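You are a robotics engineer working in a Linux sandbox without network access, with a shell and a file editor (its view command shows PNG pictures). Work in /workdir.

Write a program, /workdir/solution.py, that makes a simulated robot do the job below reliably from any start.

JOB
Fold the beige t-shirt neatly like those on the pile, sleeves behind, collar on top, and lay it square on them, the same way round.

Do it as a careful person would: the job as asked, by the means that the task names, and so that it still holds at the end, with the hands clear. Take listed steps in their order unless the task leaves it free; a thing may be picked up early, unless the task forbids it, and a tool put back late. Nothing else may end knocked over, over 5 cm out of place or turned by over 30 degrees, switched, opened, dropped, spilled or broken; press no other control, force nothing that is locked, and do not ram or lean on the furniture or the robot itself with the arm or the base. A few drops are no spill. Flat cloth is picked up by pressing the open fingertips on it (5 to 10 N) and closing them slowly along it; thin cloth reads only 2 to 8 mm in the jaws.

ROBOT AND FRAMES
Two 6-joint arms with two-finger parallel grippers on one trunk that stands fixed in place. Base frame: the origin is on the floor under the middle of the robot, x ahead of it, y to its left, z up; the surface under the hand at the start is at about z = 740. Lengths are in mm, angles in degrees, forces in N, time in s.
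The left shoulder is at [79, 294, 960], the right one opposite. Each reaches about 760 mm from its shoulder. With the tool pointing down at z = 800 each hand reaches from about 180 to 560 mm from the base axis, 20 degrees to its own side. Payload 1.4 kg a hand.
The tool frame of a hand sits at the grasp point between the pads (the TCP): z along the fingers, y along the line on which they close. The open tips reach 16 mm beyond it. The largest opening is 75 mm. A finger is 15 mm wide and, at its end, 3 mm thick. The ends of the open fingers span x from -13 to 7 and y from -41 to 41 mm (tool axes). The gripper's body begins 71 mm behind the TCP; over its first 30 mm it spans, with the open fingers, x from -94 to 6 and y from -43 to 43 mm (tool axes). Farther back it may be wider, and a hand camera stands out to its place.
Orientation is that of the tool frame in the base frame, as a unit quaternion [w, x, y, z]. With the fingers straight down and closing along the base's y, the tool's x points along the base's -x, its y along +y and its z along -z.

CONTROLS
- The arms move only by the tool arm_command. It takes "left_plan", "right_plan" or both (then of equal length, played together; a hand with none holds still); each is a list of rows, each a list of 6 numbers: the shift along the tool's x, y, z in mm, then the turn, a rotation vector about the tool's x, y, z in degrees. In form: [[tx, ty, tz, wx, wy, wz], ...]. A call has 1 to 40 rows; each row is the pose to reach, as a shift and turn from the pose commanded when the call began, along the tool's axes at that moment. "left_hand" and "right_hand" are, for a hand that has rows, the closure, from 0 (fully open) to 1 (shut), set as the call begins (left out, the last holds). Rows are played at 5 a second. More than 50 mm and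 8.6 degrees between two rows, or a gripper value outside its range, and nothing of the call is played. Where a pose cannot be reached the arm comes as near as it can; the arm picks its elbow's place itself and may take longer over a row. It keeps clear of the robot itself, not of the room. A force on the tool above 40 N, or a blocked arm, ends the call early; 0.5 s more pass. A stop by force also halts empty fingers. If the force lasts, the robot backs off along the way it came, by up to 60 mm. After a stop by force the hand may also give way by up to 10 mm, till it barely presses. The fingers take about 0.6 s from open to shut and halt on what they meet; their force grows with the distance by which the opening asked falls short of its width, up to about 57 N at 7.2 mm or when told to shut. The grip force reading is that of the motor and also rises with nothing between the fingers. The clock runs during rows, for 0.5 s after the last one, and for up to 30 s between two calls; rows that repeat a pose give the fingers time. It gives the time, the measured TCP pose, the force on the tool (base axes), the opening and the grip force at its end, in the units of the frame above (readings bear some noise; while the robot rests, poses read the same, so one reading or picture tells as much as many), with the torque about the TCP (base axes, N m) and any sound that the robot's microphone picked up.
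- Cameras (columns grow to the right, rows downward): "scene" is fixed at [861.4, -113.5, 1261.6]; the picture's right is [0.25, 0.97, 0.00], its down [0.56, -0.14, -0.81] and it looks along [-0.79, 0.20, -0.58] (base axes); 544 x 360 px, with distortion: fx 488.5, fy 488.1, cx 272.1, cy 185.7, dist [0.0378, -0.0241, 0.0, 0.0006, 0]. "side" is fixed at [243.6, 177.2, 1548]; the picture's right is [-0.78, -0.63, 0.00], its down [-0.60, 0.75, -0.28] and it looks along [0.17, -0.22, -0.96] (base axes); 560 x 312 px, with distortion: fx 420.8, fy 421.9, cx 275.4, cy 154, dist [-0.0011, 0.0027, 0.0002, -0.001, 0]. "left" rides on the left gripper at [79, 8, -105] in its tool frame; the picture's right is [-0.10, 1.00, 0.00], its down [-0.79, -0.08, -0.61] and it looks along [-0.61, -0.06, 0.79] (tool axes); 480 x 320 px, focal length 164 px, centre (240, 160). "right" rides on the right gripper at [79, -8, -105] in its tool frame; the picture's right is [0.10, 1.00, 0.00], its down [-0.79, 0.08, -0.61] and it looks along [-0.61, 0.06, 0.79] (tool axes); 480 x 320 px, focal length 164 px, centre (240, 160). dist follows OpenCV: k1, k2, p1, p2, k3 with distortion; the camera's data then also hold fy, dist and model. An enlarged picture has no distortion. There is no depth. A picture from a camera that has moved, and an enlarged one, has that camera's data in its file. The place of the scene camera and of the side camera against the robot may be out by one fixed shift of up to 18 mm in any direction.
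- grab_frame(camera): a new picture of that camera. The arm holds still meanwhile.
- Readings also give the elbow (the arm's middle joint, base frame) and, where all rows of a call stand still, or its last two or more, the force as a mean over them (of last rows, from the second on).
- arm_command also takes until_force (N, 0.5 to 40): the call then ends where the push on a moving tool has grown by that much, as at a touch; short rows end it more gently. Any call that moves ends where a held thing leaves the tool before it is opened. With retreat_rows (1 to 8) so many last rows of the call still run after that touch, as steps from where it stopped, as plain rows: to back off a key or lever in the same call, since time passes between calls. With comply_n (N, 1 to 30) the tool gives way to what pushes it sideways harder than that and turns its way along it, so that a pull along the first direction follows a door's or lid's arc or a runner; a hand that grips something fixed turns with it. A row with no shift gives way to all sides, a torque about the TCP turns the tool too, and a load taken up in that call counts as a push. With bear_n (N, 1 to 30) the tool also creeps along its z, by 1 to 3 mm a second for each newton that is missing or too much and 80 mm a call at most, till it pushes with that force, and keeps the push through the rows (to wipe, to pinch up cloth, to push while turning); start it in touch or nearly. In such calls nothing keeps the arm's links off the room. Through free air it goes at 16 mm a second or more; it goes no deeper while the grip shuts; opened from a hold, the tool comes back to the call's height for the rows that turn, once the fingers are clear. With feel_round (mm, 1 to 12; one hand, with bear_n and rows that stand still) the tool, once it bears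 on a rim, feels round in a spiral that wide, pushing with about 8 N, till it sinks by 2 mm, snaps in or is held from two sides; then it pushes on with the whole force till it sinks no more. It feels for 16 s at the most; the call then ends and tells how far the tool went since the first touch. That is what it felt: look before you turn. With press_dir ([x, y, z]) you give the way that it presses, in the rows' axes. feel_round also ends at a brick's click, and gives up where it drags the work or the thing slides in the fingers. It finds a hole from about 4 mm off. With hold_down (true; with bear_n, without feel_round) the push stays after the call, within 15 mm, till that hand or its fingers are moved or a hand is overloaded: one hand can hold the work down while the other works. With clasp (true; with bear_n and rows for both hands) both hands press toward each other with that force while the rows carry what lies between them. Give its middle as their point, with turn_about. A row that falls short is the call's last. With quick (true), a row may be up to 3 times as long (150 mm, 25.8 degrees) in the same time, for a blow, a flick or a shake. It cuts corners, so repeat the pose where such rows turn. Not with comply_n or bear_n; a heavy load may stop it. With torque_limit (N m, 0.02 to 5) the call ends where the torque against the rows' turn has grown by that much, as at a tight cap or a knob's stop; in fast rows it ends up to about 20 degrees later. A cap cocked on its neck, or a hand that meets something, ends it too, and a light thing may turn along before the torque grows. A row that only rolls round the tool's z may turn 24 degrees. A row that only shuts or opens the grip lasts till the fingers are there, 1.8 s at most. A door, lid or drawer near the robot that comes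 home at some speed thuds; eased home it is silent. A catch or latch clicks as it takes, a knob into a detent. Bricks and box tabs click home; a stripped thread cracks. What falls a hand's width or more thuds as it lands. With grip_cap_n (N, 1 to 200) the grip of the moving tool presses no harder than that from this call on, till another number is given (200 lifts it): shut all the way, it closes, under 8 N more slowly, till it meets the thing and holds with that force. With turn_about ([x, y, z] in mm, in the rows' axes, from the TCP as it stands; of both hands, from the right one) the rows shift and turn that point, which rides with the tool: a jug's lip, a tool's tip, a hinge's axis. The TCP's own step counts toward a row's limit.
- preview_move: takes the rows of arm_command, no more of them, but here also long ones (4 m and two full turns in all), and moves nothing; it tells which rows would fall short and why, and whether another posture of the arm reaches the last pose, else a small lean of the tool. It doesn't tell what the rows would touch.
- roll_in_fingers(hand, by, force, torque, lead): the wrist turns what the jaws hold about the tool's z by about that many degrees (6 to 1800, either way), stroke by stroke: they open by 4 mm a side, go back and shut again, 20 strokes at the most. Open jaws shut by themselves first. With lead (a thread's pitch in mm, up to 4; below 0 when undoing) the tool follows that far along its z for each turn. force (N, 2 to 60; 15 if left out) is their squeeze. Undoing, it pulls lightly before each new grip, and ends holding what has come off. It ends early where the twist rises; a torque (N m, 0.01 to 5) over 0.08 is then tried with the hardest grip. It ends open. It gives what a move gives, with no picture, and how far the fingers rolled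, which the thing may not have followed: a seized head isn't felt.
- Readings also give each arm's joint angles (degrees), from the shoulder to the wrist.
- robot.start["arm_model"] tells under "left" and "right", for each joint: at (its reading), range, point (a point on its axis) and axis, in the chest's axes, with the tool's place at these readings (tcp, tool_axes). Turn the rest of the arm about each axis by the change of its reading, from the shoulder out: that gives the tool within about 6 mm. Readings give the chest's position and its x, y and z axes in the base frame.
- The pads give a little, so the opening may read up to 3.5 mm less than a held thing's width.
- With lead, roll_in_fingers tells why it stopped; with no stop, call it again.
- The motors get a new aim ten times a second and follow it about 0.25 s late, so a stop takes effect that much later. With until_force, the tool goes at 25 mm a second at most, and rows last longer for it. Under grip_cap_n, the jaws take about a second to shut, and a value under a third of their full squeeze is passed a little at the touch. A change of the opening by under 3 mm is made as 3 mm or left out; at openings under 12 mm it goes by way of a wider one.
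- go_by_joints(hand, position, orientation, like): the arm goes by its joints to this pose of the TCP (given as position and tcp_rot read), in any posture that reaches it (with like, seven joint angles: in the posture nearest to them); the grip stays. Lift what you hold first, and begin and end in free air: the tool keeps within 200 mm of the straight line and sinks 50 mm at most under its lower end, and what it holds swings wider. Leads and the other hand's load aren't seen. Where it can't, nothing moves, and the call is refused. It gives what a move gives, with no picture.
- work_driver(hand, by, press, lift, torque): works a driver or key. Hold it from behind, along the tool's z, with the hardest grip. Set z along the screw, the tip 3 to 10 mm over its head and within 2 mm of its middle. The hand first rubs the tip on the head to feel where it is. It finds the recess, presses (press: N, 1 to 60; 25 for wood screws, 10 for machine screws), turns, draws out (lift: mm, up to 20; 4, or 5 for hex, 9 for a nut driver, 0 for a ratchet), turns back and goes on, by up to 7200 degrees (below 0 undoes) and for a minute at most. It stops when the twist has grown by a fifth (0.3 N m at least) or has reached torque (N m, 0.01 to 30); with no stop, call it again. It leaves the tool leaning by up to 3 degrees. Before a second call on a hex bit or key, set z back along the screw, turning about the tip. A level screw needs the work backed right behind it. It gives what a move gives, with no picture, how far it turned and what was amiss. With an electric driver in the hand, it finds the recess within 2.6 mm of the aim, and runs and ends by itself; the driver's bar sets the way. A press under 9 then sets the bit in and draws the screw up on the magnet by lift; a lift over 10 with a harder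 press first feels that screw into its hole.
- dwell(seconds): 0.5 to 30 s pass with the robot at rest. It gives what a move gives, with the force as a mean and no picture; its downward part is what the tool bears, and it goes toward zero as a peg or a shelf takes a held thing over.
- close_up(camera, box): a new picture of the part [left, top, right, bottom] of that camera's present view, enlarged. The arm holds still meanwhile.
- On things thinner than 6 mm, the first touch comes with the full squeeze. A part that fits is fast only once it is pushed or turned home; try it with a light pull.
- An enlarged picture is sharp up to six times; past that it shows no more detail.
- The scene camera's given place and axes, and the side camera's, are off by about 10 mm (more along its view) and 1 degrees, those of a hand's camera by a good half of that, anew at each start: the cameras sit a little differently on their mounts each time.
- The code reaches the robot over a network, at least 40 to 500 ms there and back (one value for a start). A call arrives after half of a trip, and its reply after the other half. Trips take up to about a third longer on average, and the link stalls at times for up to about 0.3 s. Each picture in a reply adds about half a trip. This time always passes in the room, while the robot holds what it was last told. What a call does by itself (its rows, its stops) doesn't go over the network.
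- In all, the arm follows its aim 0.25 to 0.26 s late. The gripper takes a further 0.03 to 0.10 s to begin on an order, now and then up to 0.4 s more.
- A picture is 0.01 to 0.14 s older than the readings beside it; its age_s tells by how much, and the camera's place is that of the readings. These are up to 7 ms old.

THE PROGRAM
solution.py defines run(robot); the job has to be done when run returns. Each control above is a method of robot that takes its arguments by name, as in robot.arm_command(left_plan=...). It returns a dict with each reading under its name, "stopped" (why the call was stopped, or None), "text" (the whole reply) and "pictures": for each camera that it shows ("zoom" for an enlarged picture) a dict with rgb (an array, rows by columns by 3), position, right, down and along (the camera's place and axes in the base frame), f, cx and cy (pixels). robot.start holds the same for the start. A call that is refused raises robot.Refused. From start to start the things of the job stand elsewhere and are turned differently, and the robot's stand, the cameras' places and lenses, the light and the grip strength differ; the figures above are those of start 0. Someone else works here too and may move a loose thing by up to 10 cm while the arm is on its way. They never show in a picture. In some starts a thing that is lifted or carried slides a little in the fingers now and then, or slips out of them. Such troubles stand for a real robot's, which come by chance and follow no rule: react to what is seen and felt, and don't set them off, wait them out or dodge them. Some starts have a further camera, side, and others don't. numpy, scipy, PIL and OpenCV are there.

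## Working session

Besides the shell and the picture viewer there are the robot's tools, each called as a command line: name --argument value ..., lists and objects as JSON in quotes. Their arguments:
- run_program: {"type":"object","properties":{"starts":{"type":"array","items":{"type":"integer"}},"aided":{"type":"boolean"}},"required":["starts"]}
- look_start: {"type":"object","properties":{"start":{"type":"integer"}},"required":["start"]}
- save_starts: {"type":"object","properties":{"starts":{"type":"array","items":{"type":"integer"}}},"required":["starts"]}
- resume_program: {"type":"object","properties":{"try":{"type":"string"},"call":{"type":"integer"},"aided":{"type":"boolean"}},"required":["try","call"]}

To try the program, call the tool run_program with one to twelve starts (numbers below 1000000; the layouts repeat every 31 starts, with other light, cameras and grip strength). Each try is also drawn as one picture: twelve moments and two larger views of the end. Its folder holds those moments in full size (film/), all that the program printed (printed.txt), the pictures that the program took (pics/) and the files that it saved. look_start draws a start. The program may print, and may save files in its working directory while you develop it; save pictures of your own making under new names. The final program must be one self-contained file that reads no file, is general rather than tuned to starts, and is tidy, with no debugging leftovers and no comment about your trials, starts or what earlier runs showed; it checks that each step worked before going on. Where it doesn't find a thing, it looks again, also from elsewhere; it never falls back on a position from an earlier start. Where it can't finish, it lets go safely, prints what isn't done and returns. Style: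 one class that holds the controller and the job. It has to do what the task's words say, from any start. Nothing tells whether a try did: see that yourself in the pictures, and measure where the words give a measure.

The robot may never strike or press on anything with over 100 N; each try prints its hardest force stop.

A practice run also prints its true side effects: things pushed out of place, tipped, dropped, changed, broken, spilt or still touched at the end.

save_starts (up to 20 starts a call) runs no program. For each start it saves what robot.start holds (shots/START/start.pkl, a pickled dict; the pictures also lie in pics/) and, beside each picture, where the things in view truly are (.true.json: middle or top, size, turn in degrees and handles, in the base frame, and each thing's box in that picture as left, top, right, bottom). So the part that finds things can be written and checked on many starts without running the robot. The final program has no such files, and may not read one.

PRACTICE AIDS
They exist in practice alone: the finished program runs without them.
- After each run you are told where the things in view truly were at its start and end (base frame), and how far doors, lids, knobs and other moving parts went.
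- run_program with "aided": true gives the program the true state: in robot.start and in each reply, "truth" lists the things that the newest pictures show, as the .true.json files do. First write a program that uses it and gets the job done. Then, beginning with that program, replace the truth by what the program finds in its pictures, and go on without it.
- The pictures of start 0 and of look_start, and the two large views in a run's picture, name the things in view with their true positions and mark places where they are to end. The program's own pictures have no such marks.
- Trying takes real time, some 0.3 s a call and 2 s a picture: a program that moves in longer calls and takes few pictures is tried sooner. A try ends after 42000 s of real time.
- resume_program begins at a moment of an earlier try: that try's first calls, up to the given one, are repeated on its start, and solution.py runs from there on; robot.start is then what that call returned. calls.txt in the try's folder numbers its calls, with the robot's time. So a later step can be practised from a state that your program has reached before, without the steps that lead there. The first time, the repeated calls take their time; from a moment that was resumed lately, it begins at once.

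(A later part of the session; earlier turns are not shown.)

```bash
cd /workdir && ls dev && cat dev/mk.sh && cat dev/core.py
```

```text
a.png
apex.py
b.png
ba.py
base.py
cal.py
cal12.pkl
cal16.pkl
cal4.pkl
cal9.pkl
core.py
core_v1.py
core_v4.py
e0.py
e1.py
e10.py
e11.py
e12.py
e13.py
e14.py
e15.py
e16.py
e17.py
e18.py
e19.py
e2.py
e20.py
e3.py
e4.py
e5.py
e6.py
e7.py
e8.py
e9.py
fake.py
grid.py
hooks.py
jfit.py
jfit2.py
jfit3.py
job.py
job_v1.py
job_v2.py
job_v3.py
job_v4.py
job_v5.py
kin.py
lg.sh
mk.sh
mont.py
off.py
ov.py
pnp.py
rect.py
sheet.py
sig.py
t.py
t2.py
t3.py
t4.py
t_fit.py
tile.py
tops.py
views.pkl
cd /workdir && cat dev/core.py dev/job.py dev/sig.py dev/cal.py dev/hooks.py dev/$1.py > solution.py && python3 -c "import ast;ast.parse(open('solution.py').read())"
"""Folds a t-shirt that lies back up on the table and lays it on the pile beside it."""
import cv2
import numpy as np
from scipy.optimize import least_squares
from scipy.spatial.transform import Rotation

HANDS = ("right", "left")
SIDE = {"right": -1, "left": 1}
X, Y, Z = np.eye(3)
TABLE = 740.0

# The arm: link lengths in mm, joint stiffness in N mm / rad, places in the tool frame.
UPPER_ARM, FOREARM, WRIST_DROP, SHOULDER_OUT, FOREARM_BEND = 264.0, 252.2, 74.0, 20.0, 13.8
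STIFFNESS = np.array([95, 95, 95, 15, 15, 15]) * 1e3
TIP = np.array([-3.0, 0.0, 16.0])
WRIST = np.array([-44.0, 0.0, -166.0])
FINGER_POINTS = np.array([[4.3, -39.0, 15.0], [4.3, 39.0, 15.0]])
OPEN = 75.0
# What an arm's readings may be off by: joint zeros and sag (degrees), and a linear field of shifts (mm).
ERROR_SPREAD = np.r_[1, 3, 3, 4, 2.5, 4, 0.7, 0.7, np.tile([10, 3, 3, 3], 3)]

# Half of the flat shirt's outline: u runs from the hem to the collar, v to the left.
OUTLINE = np.array([(0, 0), (0, 166.3), (261, 166.2), (246, 203.5), (340, 261.3), (376.3, 203),
                    (405.7, 147), (420.7, 108), (436.8, 67.2), (448.5, 53.2), (437.6, 33),
                    (433.9, 16), (433.7, 0)], float)
NECK, COLLAR_TIPS = OUTLINE[-1, 0], OUTLINE[:, 0].max()
CLOTH, WOOD = 1, -1

# A shape is (x, y, yaw) and five cuts: each side's distance from the middle at hem and neck, and the bottom's u.
RIGHT, LEFT, BOTTOM = slice(3, 5), slice(5, 7), 7
UNFOLDED = np.array([400.0, 400, 400, 400, -100])
FOLDED = np.array([94.0, 94, 94, 94, 219])
MIDDLE, PILE_TOP = 333.0, 42.0
CUFF, CUFF_GRIP = OUTLINE[4], np.array([334.5, 247.3])
HEM_FOLD, SIDE_FOLD, FOLDED_MIDDLE = 186.0, 70.0, 318.0
THIN_HOLD = 1.3

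# Poses over the shirt as (u, v outward, height, yaw outward, tilt).
WIDE_VIEWS = ((60, 120, 240, 0, 0), (150, 200, 240, -70, 0), (160, 60, 240, -20, 0), (100, 0, 200, 30, 0),
              (40, 80, 220, -90, 0))
NEAR_VIEWS = ((30, 100, 100, -90, 0), (40, 130, 110, 0, 0), (250, 120, 200, -50, 10), (320, 230, 120, -50, 0),
              (300, 210, 130, 20, 10), (290, 0, 170, 0, 20))
# Pairs of (x, y, yaw) from which the right hand looks for the pile.
PILE_VIEWS = (((420, -300, -90), (400, -380, -10)), ((380, -500, -60), (480, -420, 60)), ((300, -350, 30), (480, -200, 0)))


def turn(axis, degrees=1.0):
    return cv2.Rodrigues(np.radians(np.asarray(axis, float) * degrees))[0]


def turn_between(a, b):
    """The rotation vector, in degrees and base axes, that takes orientation a to b."""
    return np.degrees(Rotation.from_matrix(b @ a.T).as_rotvec())


def blend(a, b, share):
    return a[0] + (b[0] - a[0]) * share, turn(turn_between(a[1], b[1]), share) @ a[1]


def unit(vector):
    return vector / np.linalg.norm(vector)


def tool(yaw, tilt=0.0, lean=0.0):
    """Fingers down, turned by yaw, tilted about the closing line and leaned along it."""
    return turn(Z, yaw) @ turn(X, lean) @ turn(-Y, tilt) @ np.diag([-1.0, 1.0, -1.0])


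def place(frame, u, v, height=0.0):
    """The base-frame point at (u, v) of a frame (x, y, yaw) on the table."""
    return np.array([frame[0], frame[1], TABLE]) + turn(Z, frame[2]) @ [u, v, height]


def local(frame, points):
    """The (u, v) of base-frame points in a frame on the table."""
    return (np.asarray(points)[..., :2] - frame[:2]) @ turn(Z, frame[2])[:2, :2]


def outline_gap(points):
    """How far (u, v) points lie outside the flat shirt's outline."""
    edge = np.diff(OUTLINE, axis=0)
    offset = np.c_[points[:, 0], np.abs(points[:, 1])][:, None] - OUTLINE[:-1]
    along = np.clip((offset * edge).sum(2) / (edge * edge).sum(1), 0, 1)
    distance = np.linalg.norm(offset - along[..., None] * edge, axis=2)
    rows, nearest = np.arange(len(points)), distance.argmin(1)
    offset, edge = offset[rows, nearest], edge[nearest]
    return distance[rows, nearest] * np.sign(edge[:, 0] * offset[:, 1] - edge[:, 1] * offset[:, 0])


def shape_gap(shape, points):
    """How far base-frame points lie outside a shape: a frame and the cuts that folds make in the outline."""
    uv = local(shape, points)
    share = np.c_[1 - uv[:, 0] / NECK, uv[:, 0] / NECK]
    return np.max([outline_gap(uv), -uv[:, 1] - share @ shape[RIGHT], uv[:, 1] - share @ shape[LEFT],
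                   shape[BOTTOM] - uv[:, 0]], axis=0)


def robust_fit(misfit, start, spread, widths, expected=None):
    """Gauss-Newton steps that heed misfits of about each width in turn and keep near the expected values."""
    state, expected = start, start if expected is None else expected
    free = np.eye(len(start))[spread > 0] * spread
    for width in widths:
        now = misfit(state)
        slopes = np.array([misfit(state + 1e-5 * step) - now for step in free]).T / 1e-5
        weight = 0.4 / (1 + (now / width) ** 2) ** 0.75 / np.sqrt(width) * (np.abs(slopes / spread[spread > 0]).max(1) < 100)
        state = state - np.linalg.lstsq(np.vstack([slopes * weight[:, None], np.eye(len(free))]), np.r_[
            now * weight, (state - expected)[spread > 0] / spread[spread > 0]], rcond=None)[0] @ free
    return state


class ShirtFolder:
    def __init__(self, robot):
        self.robot = robot
        self.reading = robot.start
        chest = np.array(robot.start["chest position"], float)
        self.base = {h: chest + np.array(robot.start["arm_model"][h]["point"][0]) * [1, 1, 0] for h in HANDS}
        self.sent = {h: self.read_pose(h) for h in HANDS}
        self.error = {h: np.zeros(len(ERROR_SPREAD)) for h in HANDS}
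        self.stated_mount = {}
        for hand in HANDS:
            tip, axes = self.sent[hand]
            position, rows = self.camera_of(robot.start["pictures"][hand])
            self.stated_mount[hand] = axes.T @ (position - tip), rows @ axes
        self.mount = dict(self.stated_mount)
        self.colours = {}
        self.shirt = self.pile = self.pile_top = None

    # The arms' geometry. A pose is (middle of the fingertips, tool axes).

    def read_pose(self, hand):
        w, x, y, z = self.reading[hand + "_tcp_rot"]
        axes = Rotation.from_quat([x, y, z, w]).as_matrix()
        return np.array(self.reading[hand + "_position"]) + axes @ TIP, axes

    def linkage(self, hand, pose):
        """Each joint's point and axis for a pose, and whether the joints' ranges allow it."""
        tip, axes = pose
        base, fingers = self.base[hand], axes[:, 2]
        wrist = tip + axes @ (WRIST - TIP)
        out = unit((wrist - base) * [1, 1, 0])
        across = np.array([-out[1], out[0], 0.0])
        pitch = np.arctan2(-fingers[2], fingers @ out)
        drop = np.cos(pitch) * out - np.sin(pitch) * Z
        hinge = np.sin(pitch) * out + np.cos(pitch) * Z
        shoulder, knuckle = base + SHOULDER_OUT * out, wrist - WRIST_DROP * drop
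        span = knuckle - shoulder
        length = np.linalg.norm(span)
        rise = np.arccos(np.clip((length ** 2 + UPPER_ARM ** 2 - FOREARM ** 2) / (2 * length * UPPER_ARM), -1, 1))
        elbow = shoulder + turn(across, -np.degrees(rise)) @ span * UPPER_ARM / length
        forearm = knuckle - elbow
        bend = np.degrees(pitch - np.arctan2(-forearm[2], forearm @ out)) - FOREARM_BEND
        roll = np.degrees(np.arctan2(-axes[:, 1] @ hinge, -axes[:, 0] @ hinge))
        allowed = 130 < length < 505 and abs(bend) < 85 and abs(roll) < 115
        return (np.array([base, shoulder, elbow, knuckle, wrist, wrist]),
                np.array([Z, across, across, across, hinge, fingers]), allowed)

    def bent(self, hand, pose, angles):
        """The pose after turning each joint by a few degrees."""
        tip, axes = pose
        points, directions, _ = self.linkage(hand, pose)
        for point, direction, angle in list(zip(points, directions, angles))[::-1]:
            rotation = turn(direction, angle)
            tip, axes = point + rotation @ (tip - point), rotation @ axes
        return tip, axes

    def actual(self, hand, pose):
        """Where the hand truly is when the motors read this pose."""
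        error = self.error[hand]
        angles = error[:6].copy()
        angles[1:3] += error[6:8] * (np.linalg.norm((pose[0] - self.base[hand])[:2]) - 450) / 200
        tip, axes = self.bent(hand, pose, angles)
        return tip + error[8:].reshape(3, 4) @ np.r_[1, (pose[0] - [450, 0, 880]) / 200], axes

    def nominal(self, hand, pose, ease=True):
        """The pose to ask of the motors; with ease the tool is tilted as far as the reach needs."""
        tip, axes = pose
        for _ in range(3):
            true_tip, true_axes = self.actual(hand, (tip, axes))
            tip, axes = tip + pose[0] - true_tip, pose[1] @ true_axes.T @ axes
            if ease:
                axes = self.eased(hand, (tip, axes))[1]
        return tip, axes

    def eased(self, hand, pose):
        _, directions, allowed = self.linkage(hand, pose)
        if not allowed:
            for angle in np.outer(np.arange(1.5, 80, 1.5), [-1, 1]).ravel():
                tilted = pose[0], turn(directions[1], angle) @ pose[1]
                if self.linkage(hand, tilted)[2]:
                    return tilted
        return pose

    def reaches(self, hand, pose):
        return self.linkage(hand, self.nominal(hand, pose, ease=False))[2]

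    def steepest(self, hand, tip, yaw, lean=0.0, least=0):
        """The most upright tool that reaches a point with some room to spare, or None."""
        for tilt in range(least, 52, 2):
            axes = tool(yaw, tilt, lean)
            if all(self.reaches(hand, (tip + rise * Z, axes)) for rise in (-12, 25)):
                return axes
        return None

    def pressed(self, hand, pose, force):
        """The command under which the soft joints press down at a pose with that force."""
        points, directions, _ = self.linkage(hand, pose)
        torque = np.cross(directions, pose[0] - points) @ (-force * Z)
        return self.bent(hand, pose, np.degrees(torque / STIFFNESS))

    def pose(self, hand):
        return self.actual(hand, self.read_pose(hand))

    def aim(self, hand):
        return self.actual(hand, self.sent[hand])

    def opening(self, hand):
        return self.reading[hand + "_grip_width"]

    # Motion

    def command(self, **arguments):
        self.reading = self.robot.arm_command(**arguments)

    def plan(self, hand, poses):
        tip, axes = self.sent[hand]
        return [np.r_[axes.T @ (p - r @ TIP - tip) + TIP, axes.T @ turn_between(axes, r)].tolist() for p, r in poses]

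    def can_press(self, hand, pose):
        """Whether the arm, by its own preview, keeps clear of the robot when it presses down at a pose."""
        tip, axes = self.pressed(hand, self.nominal(hand, pose), 12)
        way = [(tip + 120 * Z, axes), (tip + 40 * Z, axes), (tip - 6 * X, axes)]
        return "fall short" not in self.robot.preview_move(**{hand + "_plan": self.plan(hand, way)})["text"]

    def rows_along(self, ways, step, swing, ease):
        """Cuts the hands' ways into equal numbers of poses no more than step and swing apart."""
        rows = {h: [self.sent[h]] for h in ways}
        for goals in zip(*ways.values()):
            legs = {h: (rows[h][-1], goal) for h, goal in zip(ways, goals)}
            count = int(np.ceil(max(max(np.linalg.norm(b[0] - a[0]) / step, 1,
                                        np.linalg.norm(turn_between(a[1], b[1])) / swing) for a, b in legs.values())))
            for hand, (a, b) in legs.items():
                poses = [blend(a, b, (k + 1) / count) for k in range(count)]
                rows[hand] += [self.eased(hand, pose) for pose in poses] if ease else poses
        return {h: rows[h][1:] for h in ways}

    def play(self, ways, step=44.0, opening=None, hold=0, **options):
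        """Plays ways of motor poses; tells whether they were played to the end."""
        poses = self.rows_along(self.rows_along(ways, step, 7.9, True), 46.0, 8.4, False)
        poses = {h: way + way[-1:] * hold for h, way in poses.items()}
        for first in range(0, len(next(iter(poses.values()))), 40):
            arguments = dict(options)
            for hand, way in poses.items():
                arguments[hand + "_plan"] = self.plan(hand, way[first:first + 40])
                if opening is not None:
                    arguments[hand + "_hand"] = 1 - opening / OPEN
            self.command(**arguments)
            for hand, way in poses.items():
                self.sent[hand] = way[first:first + 40][-1]
            astray = [h for h in ways if np.linalg.norm(self.sent[h][0] - self.read_pose(h)[0]) > 70]
            if self.reading["stopped"] or astray or "as far as" in self.reading["text"]:
                self.sent.update({h: self.read_pose(h) for h in ways})
                return False
        return True

    def follow(self, ways, **options):
        return self.play({h: [self.nominal(h, pose) for pose in way] for h, way in ways.items()}, **options)

    def go(self, goals, **options):
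        return self.follow({h: [pose] for h, pose in goals.items()}, **options)

    def grip(self, hands, opening, hold=1):
        return self.play({h: [self.sent[h]] for h in hands}, opening=opening, hold=hold)

    # Pictures

    @staticmethod
    def camera_of(picture):
        return np.array(picture["position"], float), np.array([picture[k] for k in ("right", "down", "along")], float)

    @staticmethod
    def shades(rgb):
        """Per pixel: a tint that tells wood from cloth in glare and shadow, brightness, redness and yellowness."""
        red, green, blue = np.log(cv2.GaussianBlur(rgb.astype(np.float32), (0, 0), 0.8) + 2).transpose(2, 0, 1)
        return np.array([red - 1.25 * green + 0.25 * blue, np.exp(green), red - green, green - blue])

    @staticmethod
    def pixels(view, points):
        """Where points given in the camera's axes show in a picture."""
        depth = np.where(points[..., 2:] > 1, points[..., 2:], np.nan)
        return np.nan_to_num(points[..., :2] / depth * view["f"] + [view["cx"], view["cy"]], nan=-1e4)

    def view_of(self, hand, picture):
        position, rows = self.camera_of(picture)
        offset, mount_rows = self.stated_mount[hand]
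        axes = Rotation.from_matrix(rows.T @ mount_rows).as_matrix()
        return dict(picture, hand=hand, pose=(position - axes @ offset, axes), opening=self.opening(hand))

    def snap(self, hand):
        return self.view_of(hand, self.robot.grab_frame(camera=hand)["pictures"][hand])

    def camera(self, view):
        tip, axes = self.actual(view["hand"], view["pose"])
        offset, rows = self.mount[view["hand"]]
        return tip + axes @ offset, rows @ axes.T

    def clear_of_gripper(self, view):
        """The part of a picture that the gripper does not hide."""
        offset, rows = self.mount[view["hand"]]
        tips = FINGER_POINTS * [1, (view["opening"] + 3) / (OPEN + 3), 1] - TIP
        a, b = self.pixels(view, (tips - offset) @ rows.T)
        grid = np.dstack(np.meshgrid(*map(np.arange, view["rgb"].shape[1::-1]))) - (a + b) / 2
        along = unit(rows[:2, 1])
        aside, below = np.abs(grid @ along) - np.linalg.norm(b - a) / 2, grid @ [-along[1], along[0]]
        return (below < -6) | ((aside < -9) & (below < 45)) | (aside > 1.25 * below + 12)

    def learn_colours(self, view):
        """Splits the bright part of a view of shirt and table into its two tints."""
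        shades, usable = self.shades(view["rgb"]), self.clear_of_gripper(view)
        usable[:, :70] = usable[:, -70:] = False
        shades = shades[:, usable & (shades[1] > 0.4 * np.percentile(shades[1][usable], 90))]
        tint = shades[0]
        split = np.percentile(tint, [10, 90]).mean()
        for _ in range(8):
            split = 0.5 * np.median(tint[tint < split]) + 0.5 * np.median(tint[tint >= split])
        self.colours[view["hand"]] = split, *np.median(shades[1:, tint < split], axis=1)

    def labels(self, view):
        if "labels" not in view:
            split, bright, cloth_red, cloth_yellow = self.colours[view["hand"]]
            tint, light, red, yellow = self.shades(view["rgb"])
            red, yellow, square = red - cloth_red, yellow - cloth_yellow, np.ones((3, 3), np.uint8)
            printed = np.uint8((red > 0.17) & (yellow < 0.25 * red) & (light > 0.2 * bright))
            printed = cv2.dilate(cv2.morphologyEx(printed, cv2.MORPH_OPEN, square), square, iterations=2)
            cloth = cv2.morphologyEx((tint < split) & (light > 0.42 * bright) | printed, cv2.MORPH_OPEN, square) > 0
            wood = (tint >= split) & (light > 0.2 * bright) & ~cloth
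            view["labels"] = (CLOTH * cloth + WOOD * wood) * self.clear_of_gripper(view) * self.clear_of_pile(view)
        return view["labels"]

    def clear_of_pile(self, view):
        """The part of a picture that the pile, once it is found, does not take up."""
        clear = np.ones(view["rgb"].shape[:2], np.uint8)
        if self.pile is not None:
            position, rows = self.camera(view)
            box = np.array([place(self.pile, u, v, height) for u in np.linspace(192, 436, 6)
                            for v in np.linspace(-104, 104, 6) for height in (0, PILE_TOP + 4)])
            box = (box - position) @ rows.T
            box = box[box[:, 2] > 20]
            if len(box) > 2:
                cv2.fillConvexPoly(clear, cv2.convexHull(np.int32(self.pixels(view, box))), 0)
        return clear

    def edge_rays(self, view):
        """Rays, in the camera's axes, to places where cloth borders on wood."""
        if "rays" not in view:
            labels, found = np.pad(self.labels(view), 4), []
            for dy, dx in ((0, 1), (1, 0), (0, -1), (-1, 0)):
                def ahead(count):
                    return np.roll(labels, (-count * dy, -count * dx), (0, 1))
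                y, x = np.nonzero((labels == CLOTH) & (ahead(1) != CLOTH) & (ahead(2) == WOOD)
                                  & (ahead(4) == WOOD) & (ahead(-3) == CLOTH))
                found.append(np.c_[x + dx / 2, y + dy / 2] - 3.5)
            spots = np.vstack(found)[::2]
            view["rays"] = np.c_[(spots - [view["cx"], view["cy"]]) / view["f"], np.ones(len(spots))]
        return view["rays"]

    def edge_points(self, view, height=2.0):
        """The cloth's edge on a level plane, and how many pixels a millimetre there is worth."""
        position, rows = self.camera(view)
        rays = self.edge_rays(view) @ rows
        rays /= np.linalg.norm(rays, axis=1, keepdims=True)
        slope = np.maximum(-rays[:, 2], 1e-3)
        distance = (position[2] - TABLE - height) / slope
        return position + rays * distance[:, None], view["f"] * np.sqrt(slope) / distance

    def top_view(self, views, frame, us, vs, height=2.0):
        """Cloth (above 0), wood (below 0) and unseen (0) on a grid; nearer and steeper views count more."""
        grid = place(frame, 0, 0, height) + np.dstack(np.meshgrid(us, vs, indexing="ij")) @ turn(Z, frame[2]).T[:2]
        total, weights = np.zeros(grid.shape[:2]), np.full(grid.shape[:2], 1e-9)
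        for view in views:
            position, rows = self.camera(view)
            spots = np.float32(self.pixels(view, (grid - position) @ rows.T) - 0.5)
            seen = cv2.remap(np.float32(self.labels(view)), spots[..., 0], spots[..., 1], cv2.INTER_LINEAR)
            distance = np.linalg.norm(grid - position, axis=2)
            weight = ((position[2] - TABLE - height) / distance) ** 4 * (300 / distance) ** 2
            total += seen * weight
            weights += np.abs(seen) * weight
        return total / weights

    # Finding the shirt, and the errors of the arms and cameras against it

    def learn_mount(self, view):
        """Corrects the camera's place on the hand by the two open fingertips that it shows."""
        scale, corner = 4, np.array([150, 105])
        patch = cv2.resize(np.float32(view["rgb"][105:185, 150:330, 0]), None, fx=scale, fy=scale,
                           interpolation=cv2.INTER_CUBIC)
        dark, tips = np.percentile(patch, 5), []
        for index, half in enumerate(np.hsplit(patch, 2)):
            limit = dark + 0.4 * (np.percentile(half, 60) - dark)
            for _ in range(2):
                parts = cv2.connectedComponents(np.uint8(half < limit))[1]
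                y, x = np.nonzero(parts == np.bincount(parts[-1], parts[-1] > 0).argmax())
                top = y < y.min() + 2 * scale
                if y.min() < 4 * scale:
                    return None
                above = half[y.min() - 4 * scale:y.min() - 2 * scale, x[top].min():x[top].max() + 1]
                limit = (dark + np.median(above)) / 2
            tips.append(corner + (np.array([x[top].mean() + index * half.shape[1], y[top].mean()]) + 0.5) / scale)
        offset, rows = self.stated_mount[view["hand"]]

        def misfit(change):
            seen = self.pixels(view, (FINGER_POINTS - TIP - offset - change[:3]) @ turn(change[3:]) @ rows.T)
            return np.r_[(seen - tips).ravel() / 0.3, change[:3] / 7, change[3:] / 0.5]
        return least_squares(misfit, np.zeros(6)).x

    def search(self, views, cuts, yaws, height=2.0, besides=None):
        """The shape with these cuts that best covers the cloth in the views, besides a known shape."""
        cell, size, corner = 6.0, 110, np.array([-200, -1000])
        xs, ys = np.arange(corner[0], 1100, cell), np.arange(corner[1], 900, cell)
        seen = np.float32(self.top_view(views, np.zeros(3), xs, ys, height))
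        if besides is not None:
            cells = np.dstack(np.meshgrid(xs, ys, indexing="ij")).reshape(-1, 2)
            seen[shape_gap(besides, cells).reshape(seen.shape) < 15] = 0
        grid = (np.dstack(np.meshgrid(np.arange(size), np.arange(size), indexing="ij")) - size / 2) * cell
        middles = np.dstack(np.meshgrid(xs[:1 - size], ys[:1 - size], indexing="ij")) + size / 2 * cell
        middle_u, best = (max(cuts[-1], 0) + NECK) / 2, (-np.inf, None)
        for yaw in yaws:
            origin = turn(Z, yaw)[:2, 0] * -middle_u
            gap = shape_gap(np.r_[origin, yaw, cuts], grid.reshape(-1, 2)).reshape(size, size)
            score = cv2.matchTemplate(seen, np.float32((gap < 0) - 1.0 * ((gap > 0) & (gap < 40))), cv2.TM_CCORR)
            if score.max() > best[0]:
                best = score.max(), np.r_[middles.reshape(-1, 2)[score.argmax()] + origin, yaw, cuts]
        return best[1]

    def fit_shape(self, views, guess, spread, heights=(2.0,), keep=None):
        """Fits a shape that fills these heights to the cloth's edges; also gives how many points lie on it."""
        layers = [np.concatenate([self.edge_points(view, height)[0] for view in views]) for height in heights]
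        worth = np.concatenate([self.edge_points(view, heights[-1])[1] for view in views])
        kept = np.abs(shape_gap(guess, layers[-1])) < 70
        if keep is not None:
            kept &= keep(*local(guess, layers[-1]).T)

        def misfit(shape):
            return np.min([shape_gap(shape, points[kept]) for points in layers], axis=0) * np.minimum(worth[kept], 0.7)
        shape = robust_fit(misfit, guess, np.array(spread, float), (12, 8, 5, 3, 2, 2, 1.5, 1.5))
        return shape, int((np.abs(misfit(shape)) < 1.5).sum())

    def fit_errors(self, views):
        """Fits the shirt's frame and both arms' errors to the outline in all views."""
        def misfit(values):
            self.shirt, self.error = np.r_[values[:3], UNFOLDED], dict(zip(HANDS, np.split(values[3:], 2)))
            return np.concatenate([outline_gap(local(self.shirt, points)) * worth
                                   for points, worth in map(self.edge_points, views)])
        start = np.r_[self.shirt[:3], self.error["right"], self.error["left"]]
        misfit(robust_fit(misfit, start, np.r_[200, 200, 50, ERROR_SPREAD, ERROR_SPREAD], (12, 8, 5, 3, 2, 1.5, 1, 1),
                          start * (np.arange(len(start)) < 3)))

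    def agreement(self, view, slack=0.0):
        """The share of the cloth's edge near the shirt's outline that lies on it, give or take the slack."""
        points, worth = self.edge_points(view)
        gap = np.abs(shape_gap(self.shirt, points))
        return ((gap - slack) * worth < 2.5).sum() / max((gap < 30 + 4 * slack).sum(), 40)

    def over(self, hand, u, v, height, yaw=0.0, tilt=0.0):
        """A pose over the shirt; v and yaw count outward, to the hand's own side."""
        return place(self.shirt, u, SIDE[hand] * v, height), tool(self.shirt[2] + SIDE[hand] * yaw, tilt)

    def parked(self, hand):
        return np.array([260.0, SIDE[hand] * 400.0, 960.0]), tool(0)

    def calibrate(self):
        for spot in ((330, 150), (400, 120), (300, 300)):
            self.go({h: (np.array([spot[0], SIDE[h] * spot[1] + 20, 980.0]), tool(10)) for h in HANDS}, opening=OPEN)
            views = [self.snap(h) for h in HANDS]
            for view in views:
                self.learn_colours(view)
            self.shirt = self.search(views, UNFOLDED, range(-180, 180, 6))
            self.go({h: self.parked(h) for h in HANDS})
            views, mounts = [], {}
            for hand in HANDS:
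                for pose in WIDE_VIEWS:
                    self.go({hand: self.over(hand, *pose)})
                    views.append(self.snap(hand))
                self.go({hand: self.parked(hand)})
                self.learn_colours(views[-len(WIDE_VIEWS)])
                mounts = [m for m in map(self.learn_mount, views[-len(WIDE_VIEWS):]) if m is not None]
                change = np.median(mounts, axis=0) if mounts else np.zeros(6)
                offset, rows = self.stated_mount[hand]
                self.mount[hand] = offset + change[:3], rows @ turn(change[3:]).T
            self.shirt = self.search(views, UNFOLDED, self.shirt[2] + np.arange(-12, 13, 3))
            self.fit_errors(views)
            for hand in HANDS:
                for pose in NEAR_VIEWS:
                    self.go({hand: self.over(hand, *pose)})
                    views.append(self.snap(hand))
                self.go({hand: self.parked(hand)})
            self.fit_errors(views)
            self.note("calibrated", self.shirt, [round(self.agreement(v), 2) for v in views], self.error) #D
            if np.percentile([self.agreement(view) for view in views], 15) > 0.55:
                return
            self.error = {h: np.zeros(len(ERROR_SPREAD)) for h in HANDS}
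        raise RuntimeError("no t-shirt was found lying flat on the table")
```

```bash
cd /workdir && cat dev/job.py
```

```text
    # Looking at the work

    def park(self, hands=HANDS):
        self.go({h: self.parked(h) for h in hands}, opening=OPEN)

    def look(self, hand, poses):
        views = []
        for pose in poses:
            self.go({hand: pose}, opening=OPEN)
            views.append(self.snap(hand))
        return views

    def viewpoint(self, hand, target, yaw, distance=370.0):
        """A pose within reach from which the camera has the target in the clear part of its picture."""
        upright = tool(yaw)
        sight = upright @ unit(np.array([-0.25, 0, 1]))
        ideal = target - distance * sight
        for share in np.arange(0, 0.7, 0.02):
            camera = ideal + (self.base[hand] - ideal) * [share, share, 0]
            axes = turn(np.degrees(np.cross(sight, unit(target - camera)))) @ upright
            pose = camera - axes @ self.mount[hand][0], axes
            if self.reaches(hand, pose):
                break
        return pose

    def look_at_pile(self, pile, height):
        return self.look("right", [self.viewpoint("right", place(pile, MIDDLE - 8, 0, height), pile[2] + yaw, 340)
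                                   for yaw in (90, 0, -90)])

    def pattern(self, view, height, margin):
        """The pile's top as seen from straight above, in 2 mm cells, with its colours freed of the light."""
        us, vs = np.arange(215 - margin, 385 + margin, 2.0), np.arange(-76 - margin, 76 + margin, 2.0)
        grid = place(self.pile, 0, 0, height) + np.dstack(np.meshgrid(us, vs, indexing="ij")) @ turn(Z, self.pile[2]).T[:2]
        position, rows = self.camera(view)
        spots = np.float32(self.pixels(view, (grid - position) @ rows.T) - 0.5)
        red, green, _ = cv2.split(np.log(np.float32(cv2.remap(view["rgb"], spots, None, cv2.INTER_LINEAR)) + 8))
        return cv2.GaussianBlur(2 * red - 3 * green, (0, 0), 1.5)

    def find_pile(self):
        """Sets the pile's frame: the one that the folded shirt is to have on it."""
        self.pile = None
        for spots in PILE_VIEWS:
            views = self.look("right", [(np.array([x, y, 1000.0]), tool(yaw)) for x, y, yaw in spots])
            guess = self.search(views, FOLDED, range(-88, 90, 8), 36, self.shirt)
            views = self.look_at_pile(guess, PILE_TOP)
            pile, count = self.fit_shape(views, guess, [30, 30, 10, 1, 1, 1, 1, 3], (10, 36))
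            self.note("pile", pile, count) #D
            if count > 170:
                self.pile = np.r_[place(pile, (pile[BOTTOM] - FOLDED[-1]) / 2 + 18, 0)[:2], pile[2], FOLDED]
                self.pile_top = self.pattern(views[-1], PILE_TOP, 0)
                self.views["pile"] = views #D
                return
        raise RuntimeError("the pile of folded shirts was not found")

    def locate(self, views, guess, keep):
        """Moves and turns a shape to where most of the cloth's edge lies on the kept part of its outline."""
        cell, rim = 4.0, 28
        us, vs = np.arange(-200, 650, cell), np.arange(-500, 500, cell)
        grid = np.dstack(np.meshgrid(us, vs, indexing="ij")).reshape(-1, 2)
        gap = shape_gap(np.r_[0, 0, 0, guess[3:]], grid)
        worth = np.float32((np.exp(-(gap / 6) ** 2) - 0.3 * (gap < -15)) * keep(*grid.T)).reshape(len(us), len(vs))
        points = np.concatenate([self.edge_points(view, 5)[0] for view in views])
        bins, best = [np.r_[marks, marks[-1] + cell] - cell / 2 for marks in (us, vs)], (-np.inf, guess)
        for yaw in guess[2] + np.arange(-18, 19, 3):
            frame = np.r_[place(np.r_[place(guess, MIDDLE, 0)[:2], yaw], -MIDDLE, 0)[:2], yaw]
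            seen = np.histogram2d(*local(frame, points).T, bins=bins)[0]
            score = cv2.matchTemplate(np.pad(np.float32(seen > 0), rim), worth, cv2.TM_CCORR)
            if score.max() > best[0]:
                shift = (np.array(np.unravel_index(score.argmax(), score.shape)) - rim) * cell
                best = score.max(), np.r_[place(frame, *shift)[:2], yaw, guess[3:]]
        return best[1]

    def refit(self, views, keep, heights, least):
        """Finds the shirt anew by the kept part of its outline; tells whether enough of its edge was seen."""
        spread = np.r_[12, 12, 2.5, 15 * (self.shirt[3:7] < 200), 20 * (self.shirt[BOTTOM] > 0)]
        shape, count = self.fit_shape(views, self.locate(views, self.shirt, keep), spread, heights, keep)
        self.note("refit", shape, count) #D
        if count >= least:
            self.shirt = shape
        return count >= least

    def survey(self, hands=HANDS):
        """Finds the shirt anew from above, by all of its outline that the folded hem does not hide."""
        middle, views = place(self.shirt, (max(self.shirt[BOTTOM], 0) + NECK) / 2, 0), []
        for yaw, distance in ((90, 370), (30, 400), (-30, 330)):
            for hand in hands:
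                views += self.look(hand, [self.viewpoint(hand, middle + SIDE[hand] * 25 * Y,
                                                         self.shirt[2] - SIDE[hand] * yaw, distance)])
                self.park([hand])
            if self.refit(views, lambda u, v: (u < 365) | (np.abs(v) > 185) | (np.abs(v + 10) < 60), (3, 10), 130):
                self.picture("left" if self.shirt[5] < 200 else "half", views) #D
                return views
        raise RuntimeError("the shirt has lost its shape")

    def cloth_patch(self, views, frame, us, vs, height):
        """The largest connected piece of cloth on a grid."""
        cloth = np.uint8(self.top_view(views, frame, us, vs, height) > 0)
        parts = cv2.connectedComponents(cv2.morphologyEx(cloth, cv2.MORPH_OPEN, np.ones((3, 3), np.uint8)))[1]
        return (parts == np.bincount(parts.ravel(), parts.ravel() > 0).argmax()) & (parts > 0)

    def find_cuff(self, hand):
        """The place by the cuff's outer corner where it is to be pinched, or None."""
        mirror = np.array([1, SIDE[hand]])
        spot, outward = place(self.shirt, *CUFF_GRIP * mirror), [0.23, 0.97] * mirror
        views = self.look(hand, [(spot + 100 * Z, self.steepest(hand, spot, self.shirt[2] + SIDE[hand] * 25))])
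        us, vs = (np.arange(middle - 80, middle + 80) for middle in CUFF * mirror)
        points = np.argwhere(self.cloth_patch(views, self.shirt, us, vs, 3)) + [us[0], vs[0]]
        if len(points) < 500:
            return None
        reach = points @ outward
        shift = points[reach > reach.max() - 3].mean(0) + 3 * outward - CUFF * mirror
        self.note("cuff", shift, len(points)) #D
        return place(self.shirt, *CUFF_GRIP * mirror + shift) if np.abs(shift).max() < 60 else None

    def find_left_edge(self):
        """A frame on the middle of the shirt's left edge where it lies beside the pile, or None."""
        us, vs = np.arange(130, 540.0), np.arange(150, 400.0)
        for yaw, distance in ((90, 320), (60, 380)):
            views = self.look("right", [self.viewpoint("right", place(self.pile, FOLDED_MIDDLE, 255), self.pile[2] + yaw, distance)])
            cloth = self.cloth_patch(views, self.pile, us, vs, 10)
            rows = np.nonzero(cloth[:, 40:].sum(1) > 15)[0][25:-35]
            self.save("top_drawn", self.mosaic(views, self.pile[:3], np.arange(480, 160, -1), np.arange(340, 140, -1), 10)) #D
            if len(rows) > 100:
                edge = vs[::-1][cloth[:, ::-1].argmax(1)]
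                slope, offset = np.polyfit(us[rows] - FOLDED_MIDDLE, edge[rows], 1)
                near = np.median(us[cloth.argmax(0)][np.abs(vs - offset + 50) < 25])
                far = np.median(us[::-1][cloth[::-1].argmax(0)][np.abs(vs - offset + 35) < 20])
                u = 0.7 * (near + 117) + 0.3 * (far - 121)
                v = np.median(edge[np.abs(us - u) < 20])
                self.note("left edge", u, v, "near far", near, far, "yaw", np.degrees(slope)) #D
                return np.r_[place(self.pile, u, v)[:2], self.pile[2] + np.degrees(slope)]
        return None

    # Handling cloth

    def lag(self, hand):
        """How far, on the level, friction has left the hand from its aim."""
        return (self.read_pose(hand)[0] - self.sent[hand][0]) * [1, 1, 0]

    def hover(self, goals, opening, rises):
        self.follow({h: [(tip + rise * Z, axes) for rise in rises] for h, (tip, axes) in goals.items()}, opening=opening)

    def pinch(self, goals, opening, inward, least=THIN_HOLD):
        """Presses the open fingertips on the cloth from a hover and shuts them, farther inward where the hold is thin."""
        for force in (9, 10, 11):
            down = {h: self.nominal(h, (tip - self.lag(h), axes)) for h, (tip, axes) in goals.items()}
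            self.play({h: [(pose[0] + 14 * Z, pose[1]), pose, self.pressed(h, pose, force)] for h, pose in down.items()}, step=16)
            self.note("pressed", {h: (self.pose(h)[0] - goals[h][0], self.reading[h + "_ft_force"]) for h in goals}) #D
            self.grip(goals, 0, hold=2)
            self.note("shut", {h: (self.pose(h)[0] - goals[h][0], self.opening(h)) for h in goals}) #D
            goals = {h: (tip + 5 * inward, axes) for h, (tip, axes) in goals.items() if self.opening(h) < least}
            if not goals:
                return True
            self.hover(goals, None, (8,))
            self.hover(goals, opening, (32,))
        return False

    def carry(self, ways, step=25.0):
        """Moves hands that hold cloth; tells whether they got there with it."""
        return self.follow(ways, step=step) and all(self.opening(h) > 0.4 for h in ways)

    def release(self, hands, onward, opening=40.0, stroke=40.0):
        """Lets go, strokes the pinched edge flat in the onward direction and lifts the hands off."""
        ends = {h: self.aim(h) for h in hands}

        def moved(width, ahead, rise):
            return {h: (tip + ahead * onward + (rise + abs(axes[2, 1]) * width / 2) * Z, axes) for h, (tip, axes) in ends.items()}
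        self.go(moved(16, 0, 0), opening=16, hold=1)
        self.go(moved(opening, stroke, 0), opening=opening, step=12)
        self.go(moved(opening, stroke + 12, 90), step=30)

    def take_cuff(self, hand):
        """Pinches a sleeve's cuff and gives the place."""
        for _ in range(3):
            cuff = self.find_cuff(hand)
            if cuff is not None:
                grip = {hand: (cuff, self.steepest(hand, cuff, self.shirt[2] + SIDE[hand] * 25))}
                self.hover(grip, 36, (60, 32))
                if self.pinch(grip, 36, -SIDE[hand] * turn(Z, self.shirt[2])[:, 1]):
                    return cuff
                self.hover(grip, OPEN, (100,))
            self.park([hand])
            self.survey()
        raise RuntimeError(f"the {hand} cuff could not be picked up")

    def hem_grip(self, hand):
        """The outermost place on the hem where the hand can press, as (inset, v, yaw, tilt)."""
        self.go({hand: self.over(hand, 90, 130, 170, -80, 0)})
        for inset in range(9, 70, 10):
            for v in range(152, 70, -13):
                for yaw, tilt in ((-90, 10), (-90, -10), (-75, -20), (-60, -25)):
                    pose = self.over(hand, inset, v, 3, yaw, tilt)
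                    if self.reaches(hand, pose) and self.can_press(hand, pose):
                        return inset, v, yaw, tilt
        raise RuntimeError("the hem is out of reach")

    def take_hem(self):
        """Pinches and lifts both corners of the hem, and gives the hands' grips."""
        for _ in range(3):
            grips = {hand: self.hem_grip(hand) for hand in HANDS[::-1]}
            self.note("hem grips", grips) #D
            goals = {h: self.over(h, inset, v, 2, yaw, tilt) for h, (inset, v, yaw, tilt) in grips.items()}
            self.hover(goals, 36, (90, 55, 32))
            in_place = min(self.agreement(self.snap(h), 6) for h in HANDS) > 0.4
            if in_place and self.pinch(goals, 36, turn(Z, self.shirt[2])[:, 0]) and self.carry(
                    {h: [(tip + 25 * Z, axes), (tip + 90 * Z + 15 * X, axes)] for h, (tip, axes) in goals.items()}):
                return grips
            self.hover(goals, None, (15,))
            self.hover(goals, 36, (15, 15, 60, 130))
            self.park()
            self.survey()
        raise RuntimeError("the hem could not be picked up")

    # The job

    def run_up(self):
        """The u in the pile's frame from which the shirt's middle, drawn by its cuff, comes in square."""
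        return 318 - 1.4 * (self.shirt[2] - self.pile[2])

    def fold_hem_up(self, low=15):
        """Draws the shirt level with the pile by its hem, then lays the hem over to just below the collar."""
        grips = self.take_hem()

        def at(frame, u, height):
            return {h: (place(frame, u, SIDE[h] * grips[h][1], height), tool(frame[2] - SIDE[h] * 90, 5)) for h in HANDS}

        def carry(*stops):
            if not self.carry({h: [stop[h] for stop in stops] for h in HANDS}):
                raise RuntimeError("the hem slipped from the fingers")
        u, v = local(self.shirt, place(self.pile, self.run_up(), 0))
        aside = max(0, v + 395)
        wanted = np.clip(u + (aside - v) * np.tan(np.radians(self.shirt[2] - self.pile[2])), 158, MIDDLE)
        line = np.r_[place(self.shirt, wanted - MIDDLE, aside)[:2], self.shirt[2]]
        near = next(u for u in range(171, 400, 5) if all(
            tip[0] > 225 and np.linalg.norm((tip - self.base[h])[:2]) > 215 for h, (tip, _) in at(line, u, 0).items()))
        radius, lift = HEM_FOLD - max(grip[0] for grip in grips.values()) - 16, 200
        self.note("line", wanted, aside, near) #D
        for _ in range(2):
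            carry({h: (tip, tool(line[2] + SIDE[h] * grips[h][2], grips[h][3])) for h, (tip, _) in at(line, near, lift).items()},
                  at(line, max(HEM_FOLD + 10, near), radius - 10))
            self.shirt[:2] = place(line, 20, 0)[:2]
            if not self.refit([self.snap(h) for h in HANDS], lambda u, v: u > 290, (3,), 50):
                raise RuntimeError("the collar was not seen beyond the lifted hem")
            beyond = local(line, place(self.shirt, MIDDLE, 0))[0] - MIDDLE
            self.note("dragged", beyond, local(line, place(self.shirt, MIDDLE, 0))[1], self.shirt[2] - line[2]) #D
            if beyond < 15:
                break
            lift += 0.85 * beyond
        carry(*[at(self.shirt, HEM_FOLD + radius * np.sin(angle), radius * np.cos(angle)) for angle in np.radians([20, 40, 60])],
              at(self.shirt, HEM_FOLD + radius - 4, low))
        self.note("laid", {h: (local(self.shirt, self.pose(h)[0]), round(self.pose(h)[0][2] - TABLE), self.opening(h)) for h in HANDS}) #D
        self.release(HANDS, turn(Z, self.shirt[2])[:, 0])
        self.go({h: (self.aim(h)[0] + 60 * Z + 60 * SIDE[h] * Y, self.aim(h)[1]) for h in HANDS}, opening=OPEN)
        self.park(["left"])
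        self.shirt[BOTTOM] = HEM_FOLD + 12
        self.survey()
        if abs(self.shirt[BOTTOM] - HEM_FOLD - 12) > 35:
            raise RuntimeError("the hem did not come to lie below the collar")

    def fold_left_side(self, arch=0.4, ahead=0):
        """Takes the left cuff over the back, so that the side folds in beside the collar."""
        for _ in range(3):
            u, v = local(self.shirt, self.take_cuff("left"))
            travel = 2 * (CUFF_GRIP[1] - SIDE_FOLD) - 60
            start, goal = (place(self.shirt, u, v), self.aim("left")[1]), self.over("left", u + ahead, v - travel, 19, -20)
            way = []
            for angle in np.linspace(0, np.pi, 9):
                tip, axes = blend(start, goal, (1 - np.cos(angle)) / 2)
                way.append((tip + arch * travel / 2 * np.sin(angle) * Z, axes))
            self.carry({"left": way}, 30)
            self.note("swung", local(self.shirt, self.pose("left")[0]), round(self.pose("left")[0][2] - TABLE), self.opening("left")) #D
            self.release(["left"], turn(Z, self.shirt[2] - 110)[:, 0], 30, 25)
            self.shirt[LEFT] = SIDE_FOLD
            views = self.survey(HANDS[::-1])
            outside = self.top_view(views, self.shirt, np.arange(240, 400, 2.0), np.arange(110, 190, 2.0), 5) > 0
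            if outside.mean() < 0.08:
                return
            self.shirt[LEFT] = UNFOLDED[:2]
        raise RuntimeError("the left side could not be folded in")

    def draw_onto_pile(self, end=-30):
        """Draws the shirt by its right cuff till that sleeve lies on the pile and the body beside it."""
        cuff = self.take_cuff("right")
        self.note("cuff at", local(self.pile, cuff), "body at", local(self.pile, place(self.shirt, MIDDLE, 0)), self.shirt[2] - self.pile[2]) #D
        u, v = local(self.pile, cuff)
        goal = CUFF_GRIP[0] - 0.24 * (local(self.pile, place(self.shirt, MIDDLE, 0))[0] - self.run_up())
        way = [(u, v - 8, 105), (u, (v + 70) / 2, 160), (goal, end + 105, 190), (goal, end + 55, 163), (goal, end + 20, 109),
               (goal, end, PILE_TOP + 16)]
        if not self.carry({"right": [(place(self.pile, *spot), tool(self.pile[2] - 25)) for spot in way]}):
            raise RuntimeError("the right cuff slipped from the fingers")
        self.note("drawn", local(self.pile, self.pose("right")[0]), self.opening("right")) #D
        self.release(["right"], turn(Z, self.pile[2] - 110)[:, 0], 30, 25)

    def leaning(self, tip, yaw, tilt, lean):
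        """The right hand's pose with as much of a lean as its wrist allows."""
        while lean > -40 and not self.reaches("right", (tip, tool(yaw, tilt, lean))):
            lean -= 2.5
        return tip, tool(yaw, tilt, lean)

    def turn_onto_pile(self, apex=140, lean=33, end=-64, pull=18, shift=0):
        """Turns the body over like a page, by the middle of its left edge, to lie face up on the pile."""
        goal, back = place(self.pile, FOLDED_MIDDLE + shift, end - pull, PILE_TOP + 28), place(self.pile, FOLDED_MIDDLE + shift, end, PILE_TOP + 27)
        for _ in range(3):
            edge = self.find_left_edge()
            if edge is None:
                return
            spot = place(edge, shift, -4.5, 6)
            tilt = next((tilt for tilt in range(15, 39, 3) if self.reaches("right", (spot - 12 * Z, tool(edge[2], tilt, -10)))
                         and self.reaches("right", (goal, tool(self.pile[2], tilt, lean)))), 39)
            grip = {"right": (spot, tool(edge[2], tilt, -10))}
            self.hover(grip, 44, (120, 70, 45))
            if not self.pinch(grip, 44, -turn(Z, edge[2])[:, 1], 2.0):
                self.hover(grip, OPEN, (120,))
                continue
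            start, way = self.pose("right")[0], []
            for angle in np.linspace(0, np.pi, 11)[1:]:
                share = (1 - np.cos(angle)) / 2
                way.append(self.leaning(start + (goal - start) * share + (apex - 38) * np.sin(angle) * Z,
                                        edge[2] + (self.pile[2] - edge[2]) * share, tilt, (lean + 10) * share ** 2 - 10))
            arrived = self.carry({"right": way + [self.leaning(back, self.pile[2], tilt, lean)]})
            self.note("put", local(self.pile, self.pose("right")[0]), self.pose("right")[0][2] - TABLE, self.opening("right"), tilt, np.degrees(np.arcsin(self.pose("right")[1][2, 1]))) #D
            self.release(["right"], -turn(Z, self.pile[2])[:, 1], 26)
            self.go({"right": (self.aim("right")[0] + 50 * Z, tool(self.pile[2]))}, opening=OPEN)
            if arrived:
                return
        raise RuntimeError("the shirt could not be turned onto the pile")

    def check_result(self):
        """Measures the shirt on the pile against the pile's outline and the look of its former top."""
        pile, self.pile = self.pile, None
        views = self.look_at_pile(pile, PILE_TOP + 20)
        outline, count = self.fit_shape(views, np.r_[pile[:3], 96, 96, 96, 96, 198], [0, 0, 0, 20, 20, 20, 20, 20], (10, 55))
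        self.pile = pile
        scores = cv2.matchTemplate(self.pattern(views[-1], PILE_TOP + 28, 40), self.pile_top, cv2.TM_CCOEFF_NORMED)
        shift = 2 * np.array(np.unravel_index(scores.argmax(), scores.shape)) - 40
        self.note("RESULT", outline[3:], count, shift, round(float(scores.max()), 2) * 100) #D
        self.views["result"] = views #D
```

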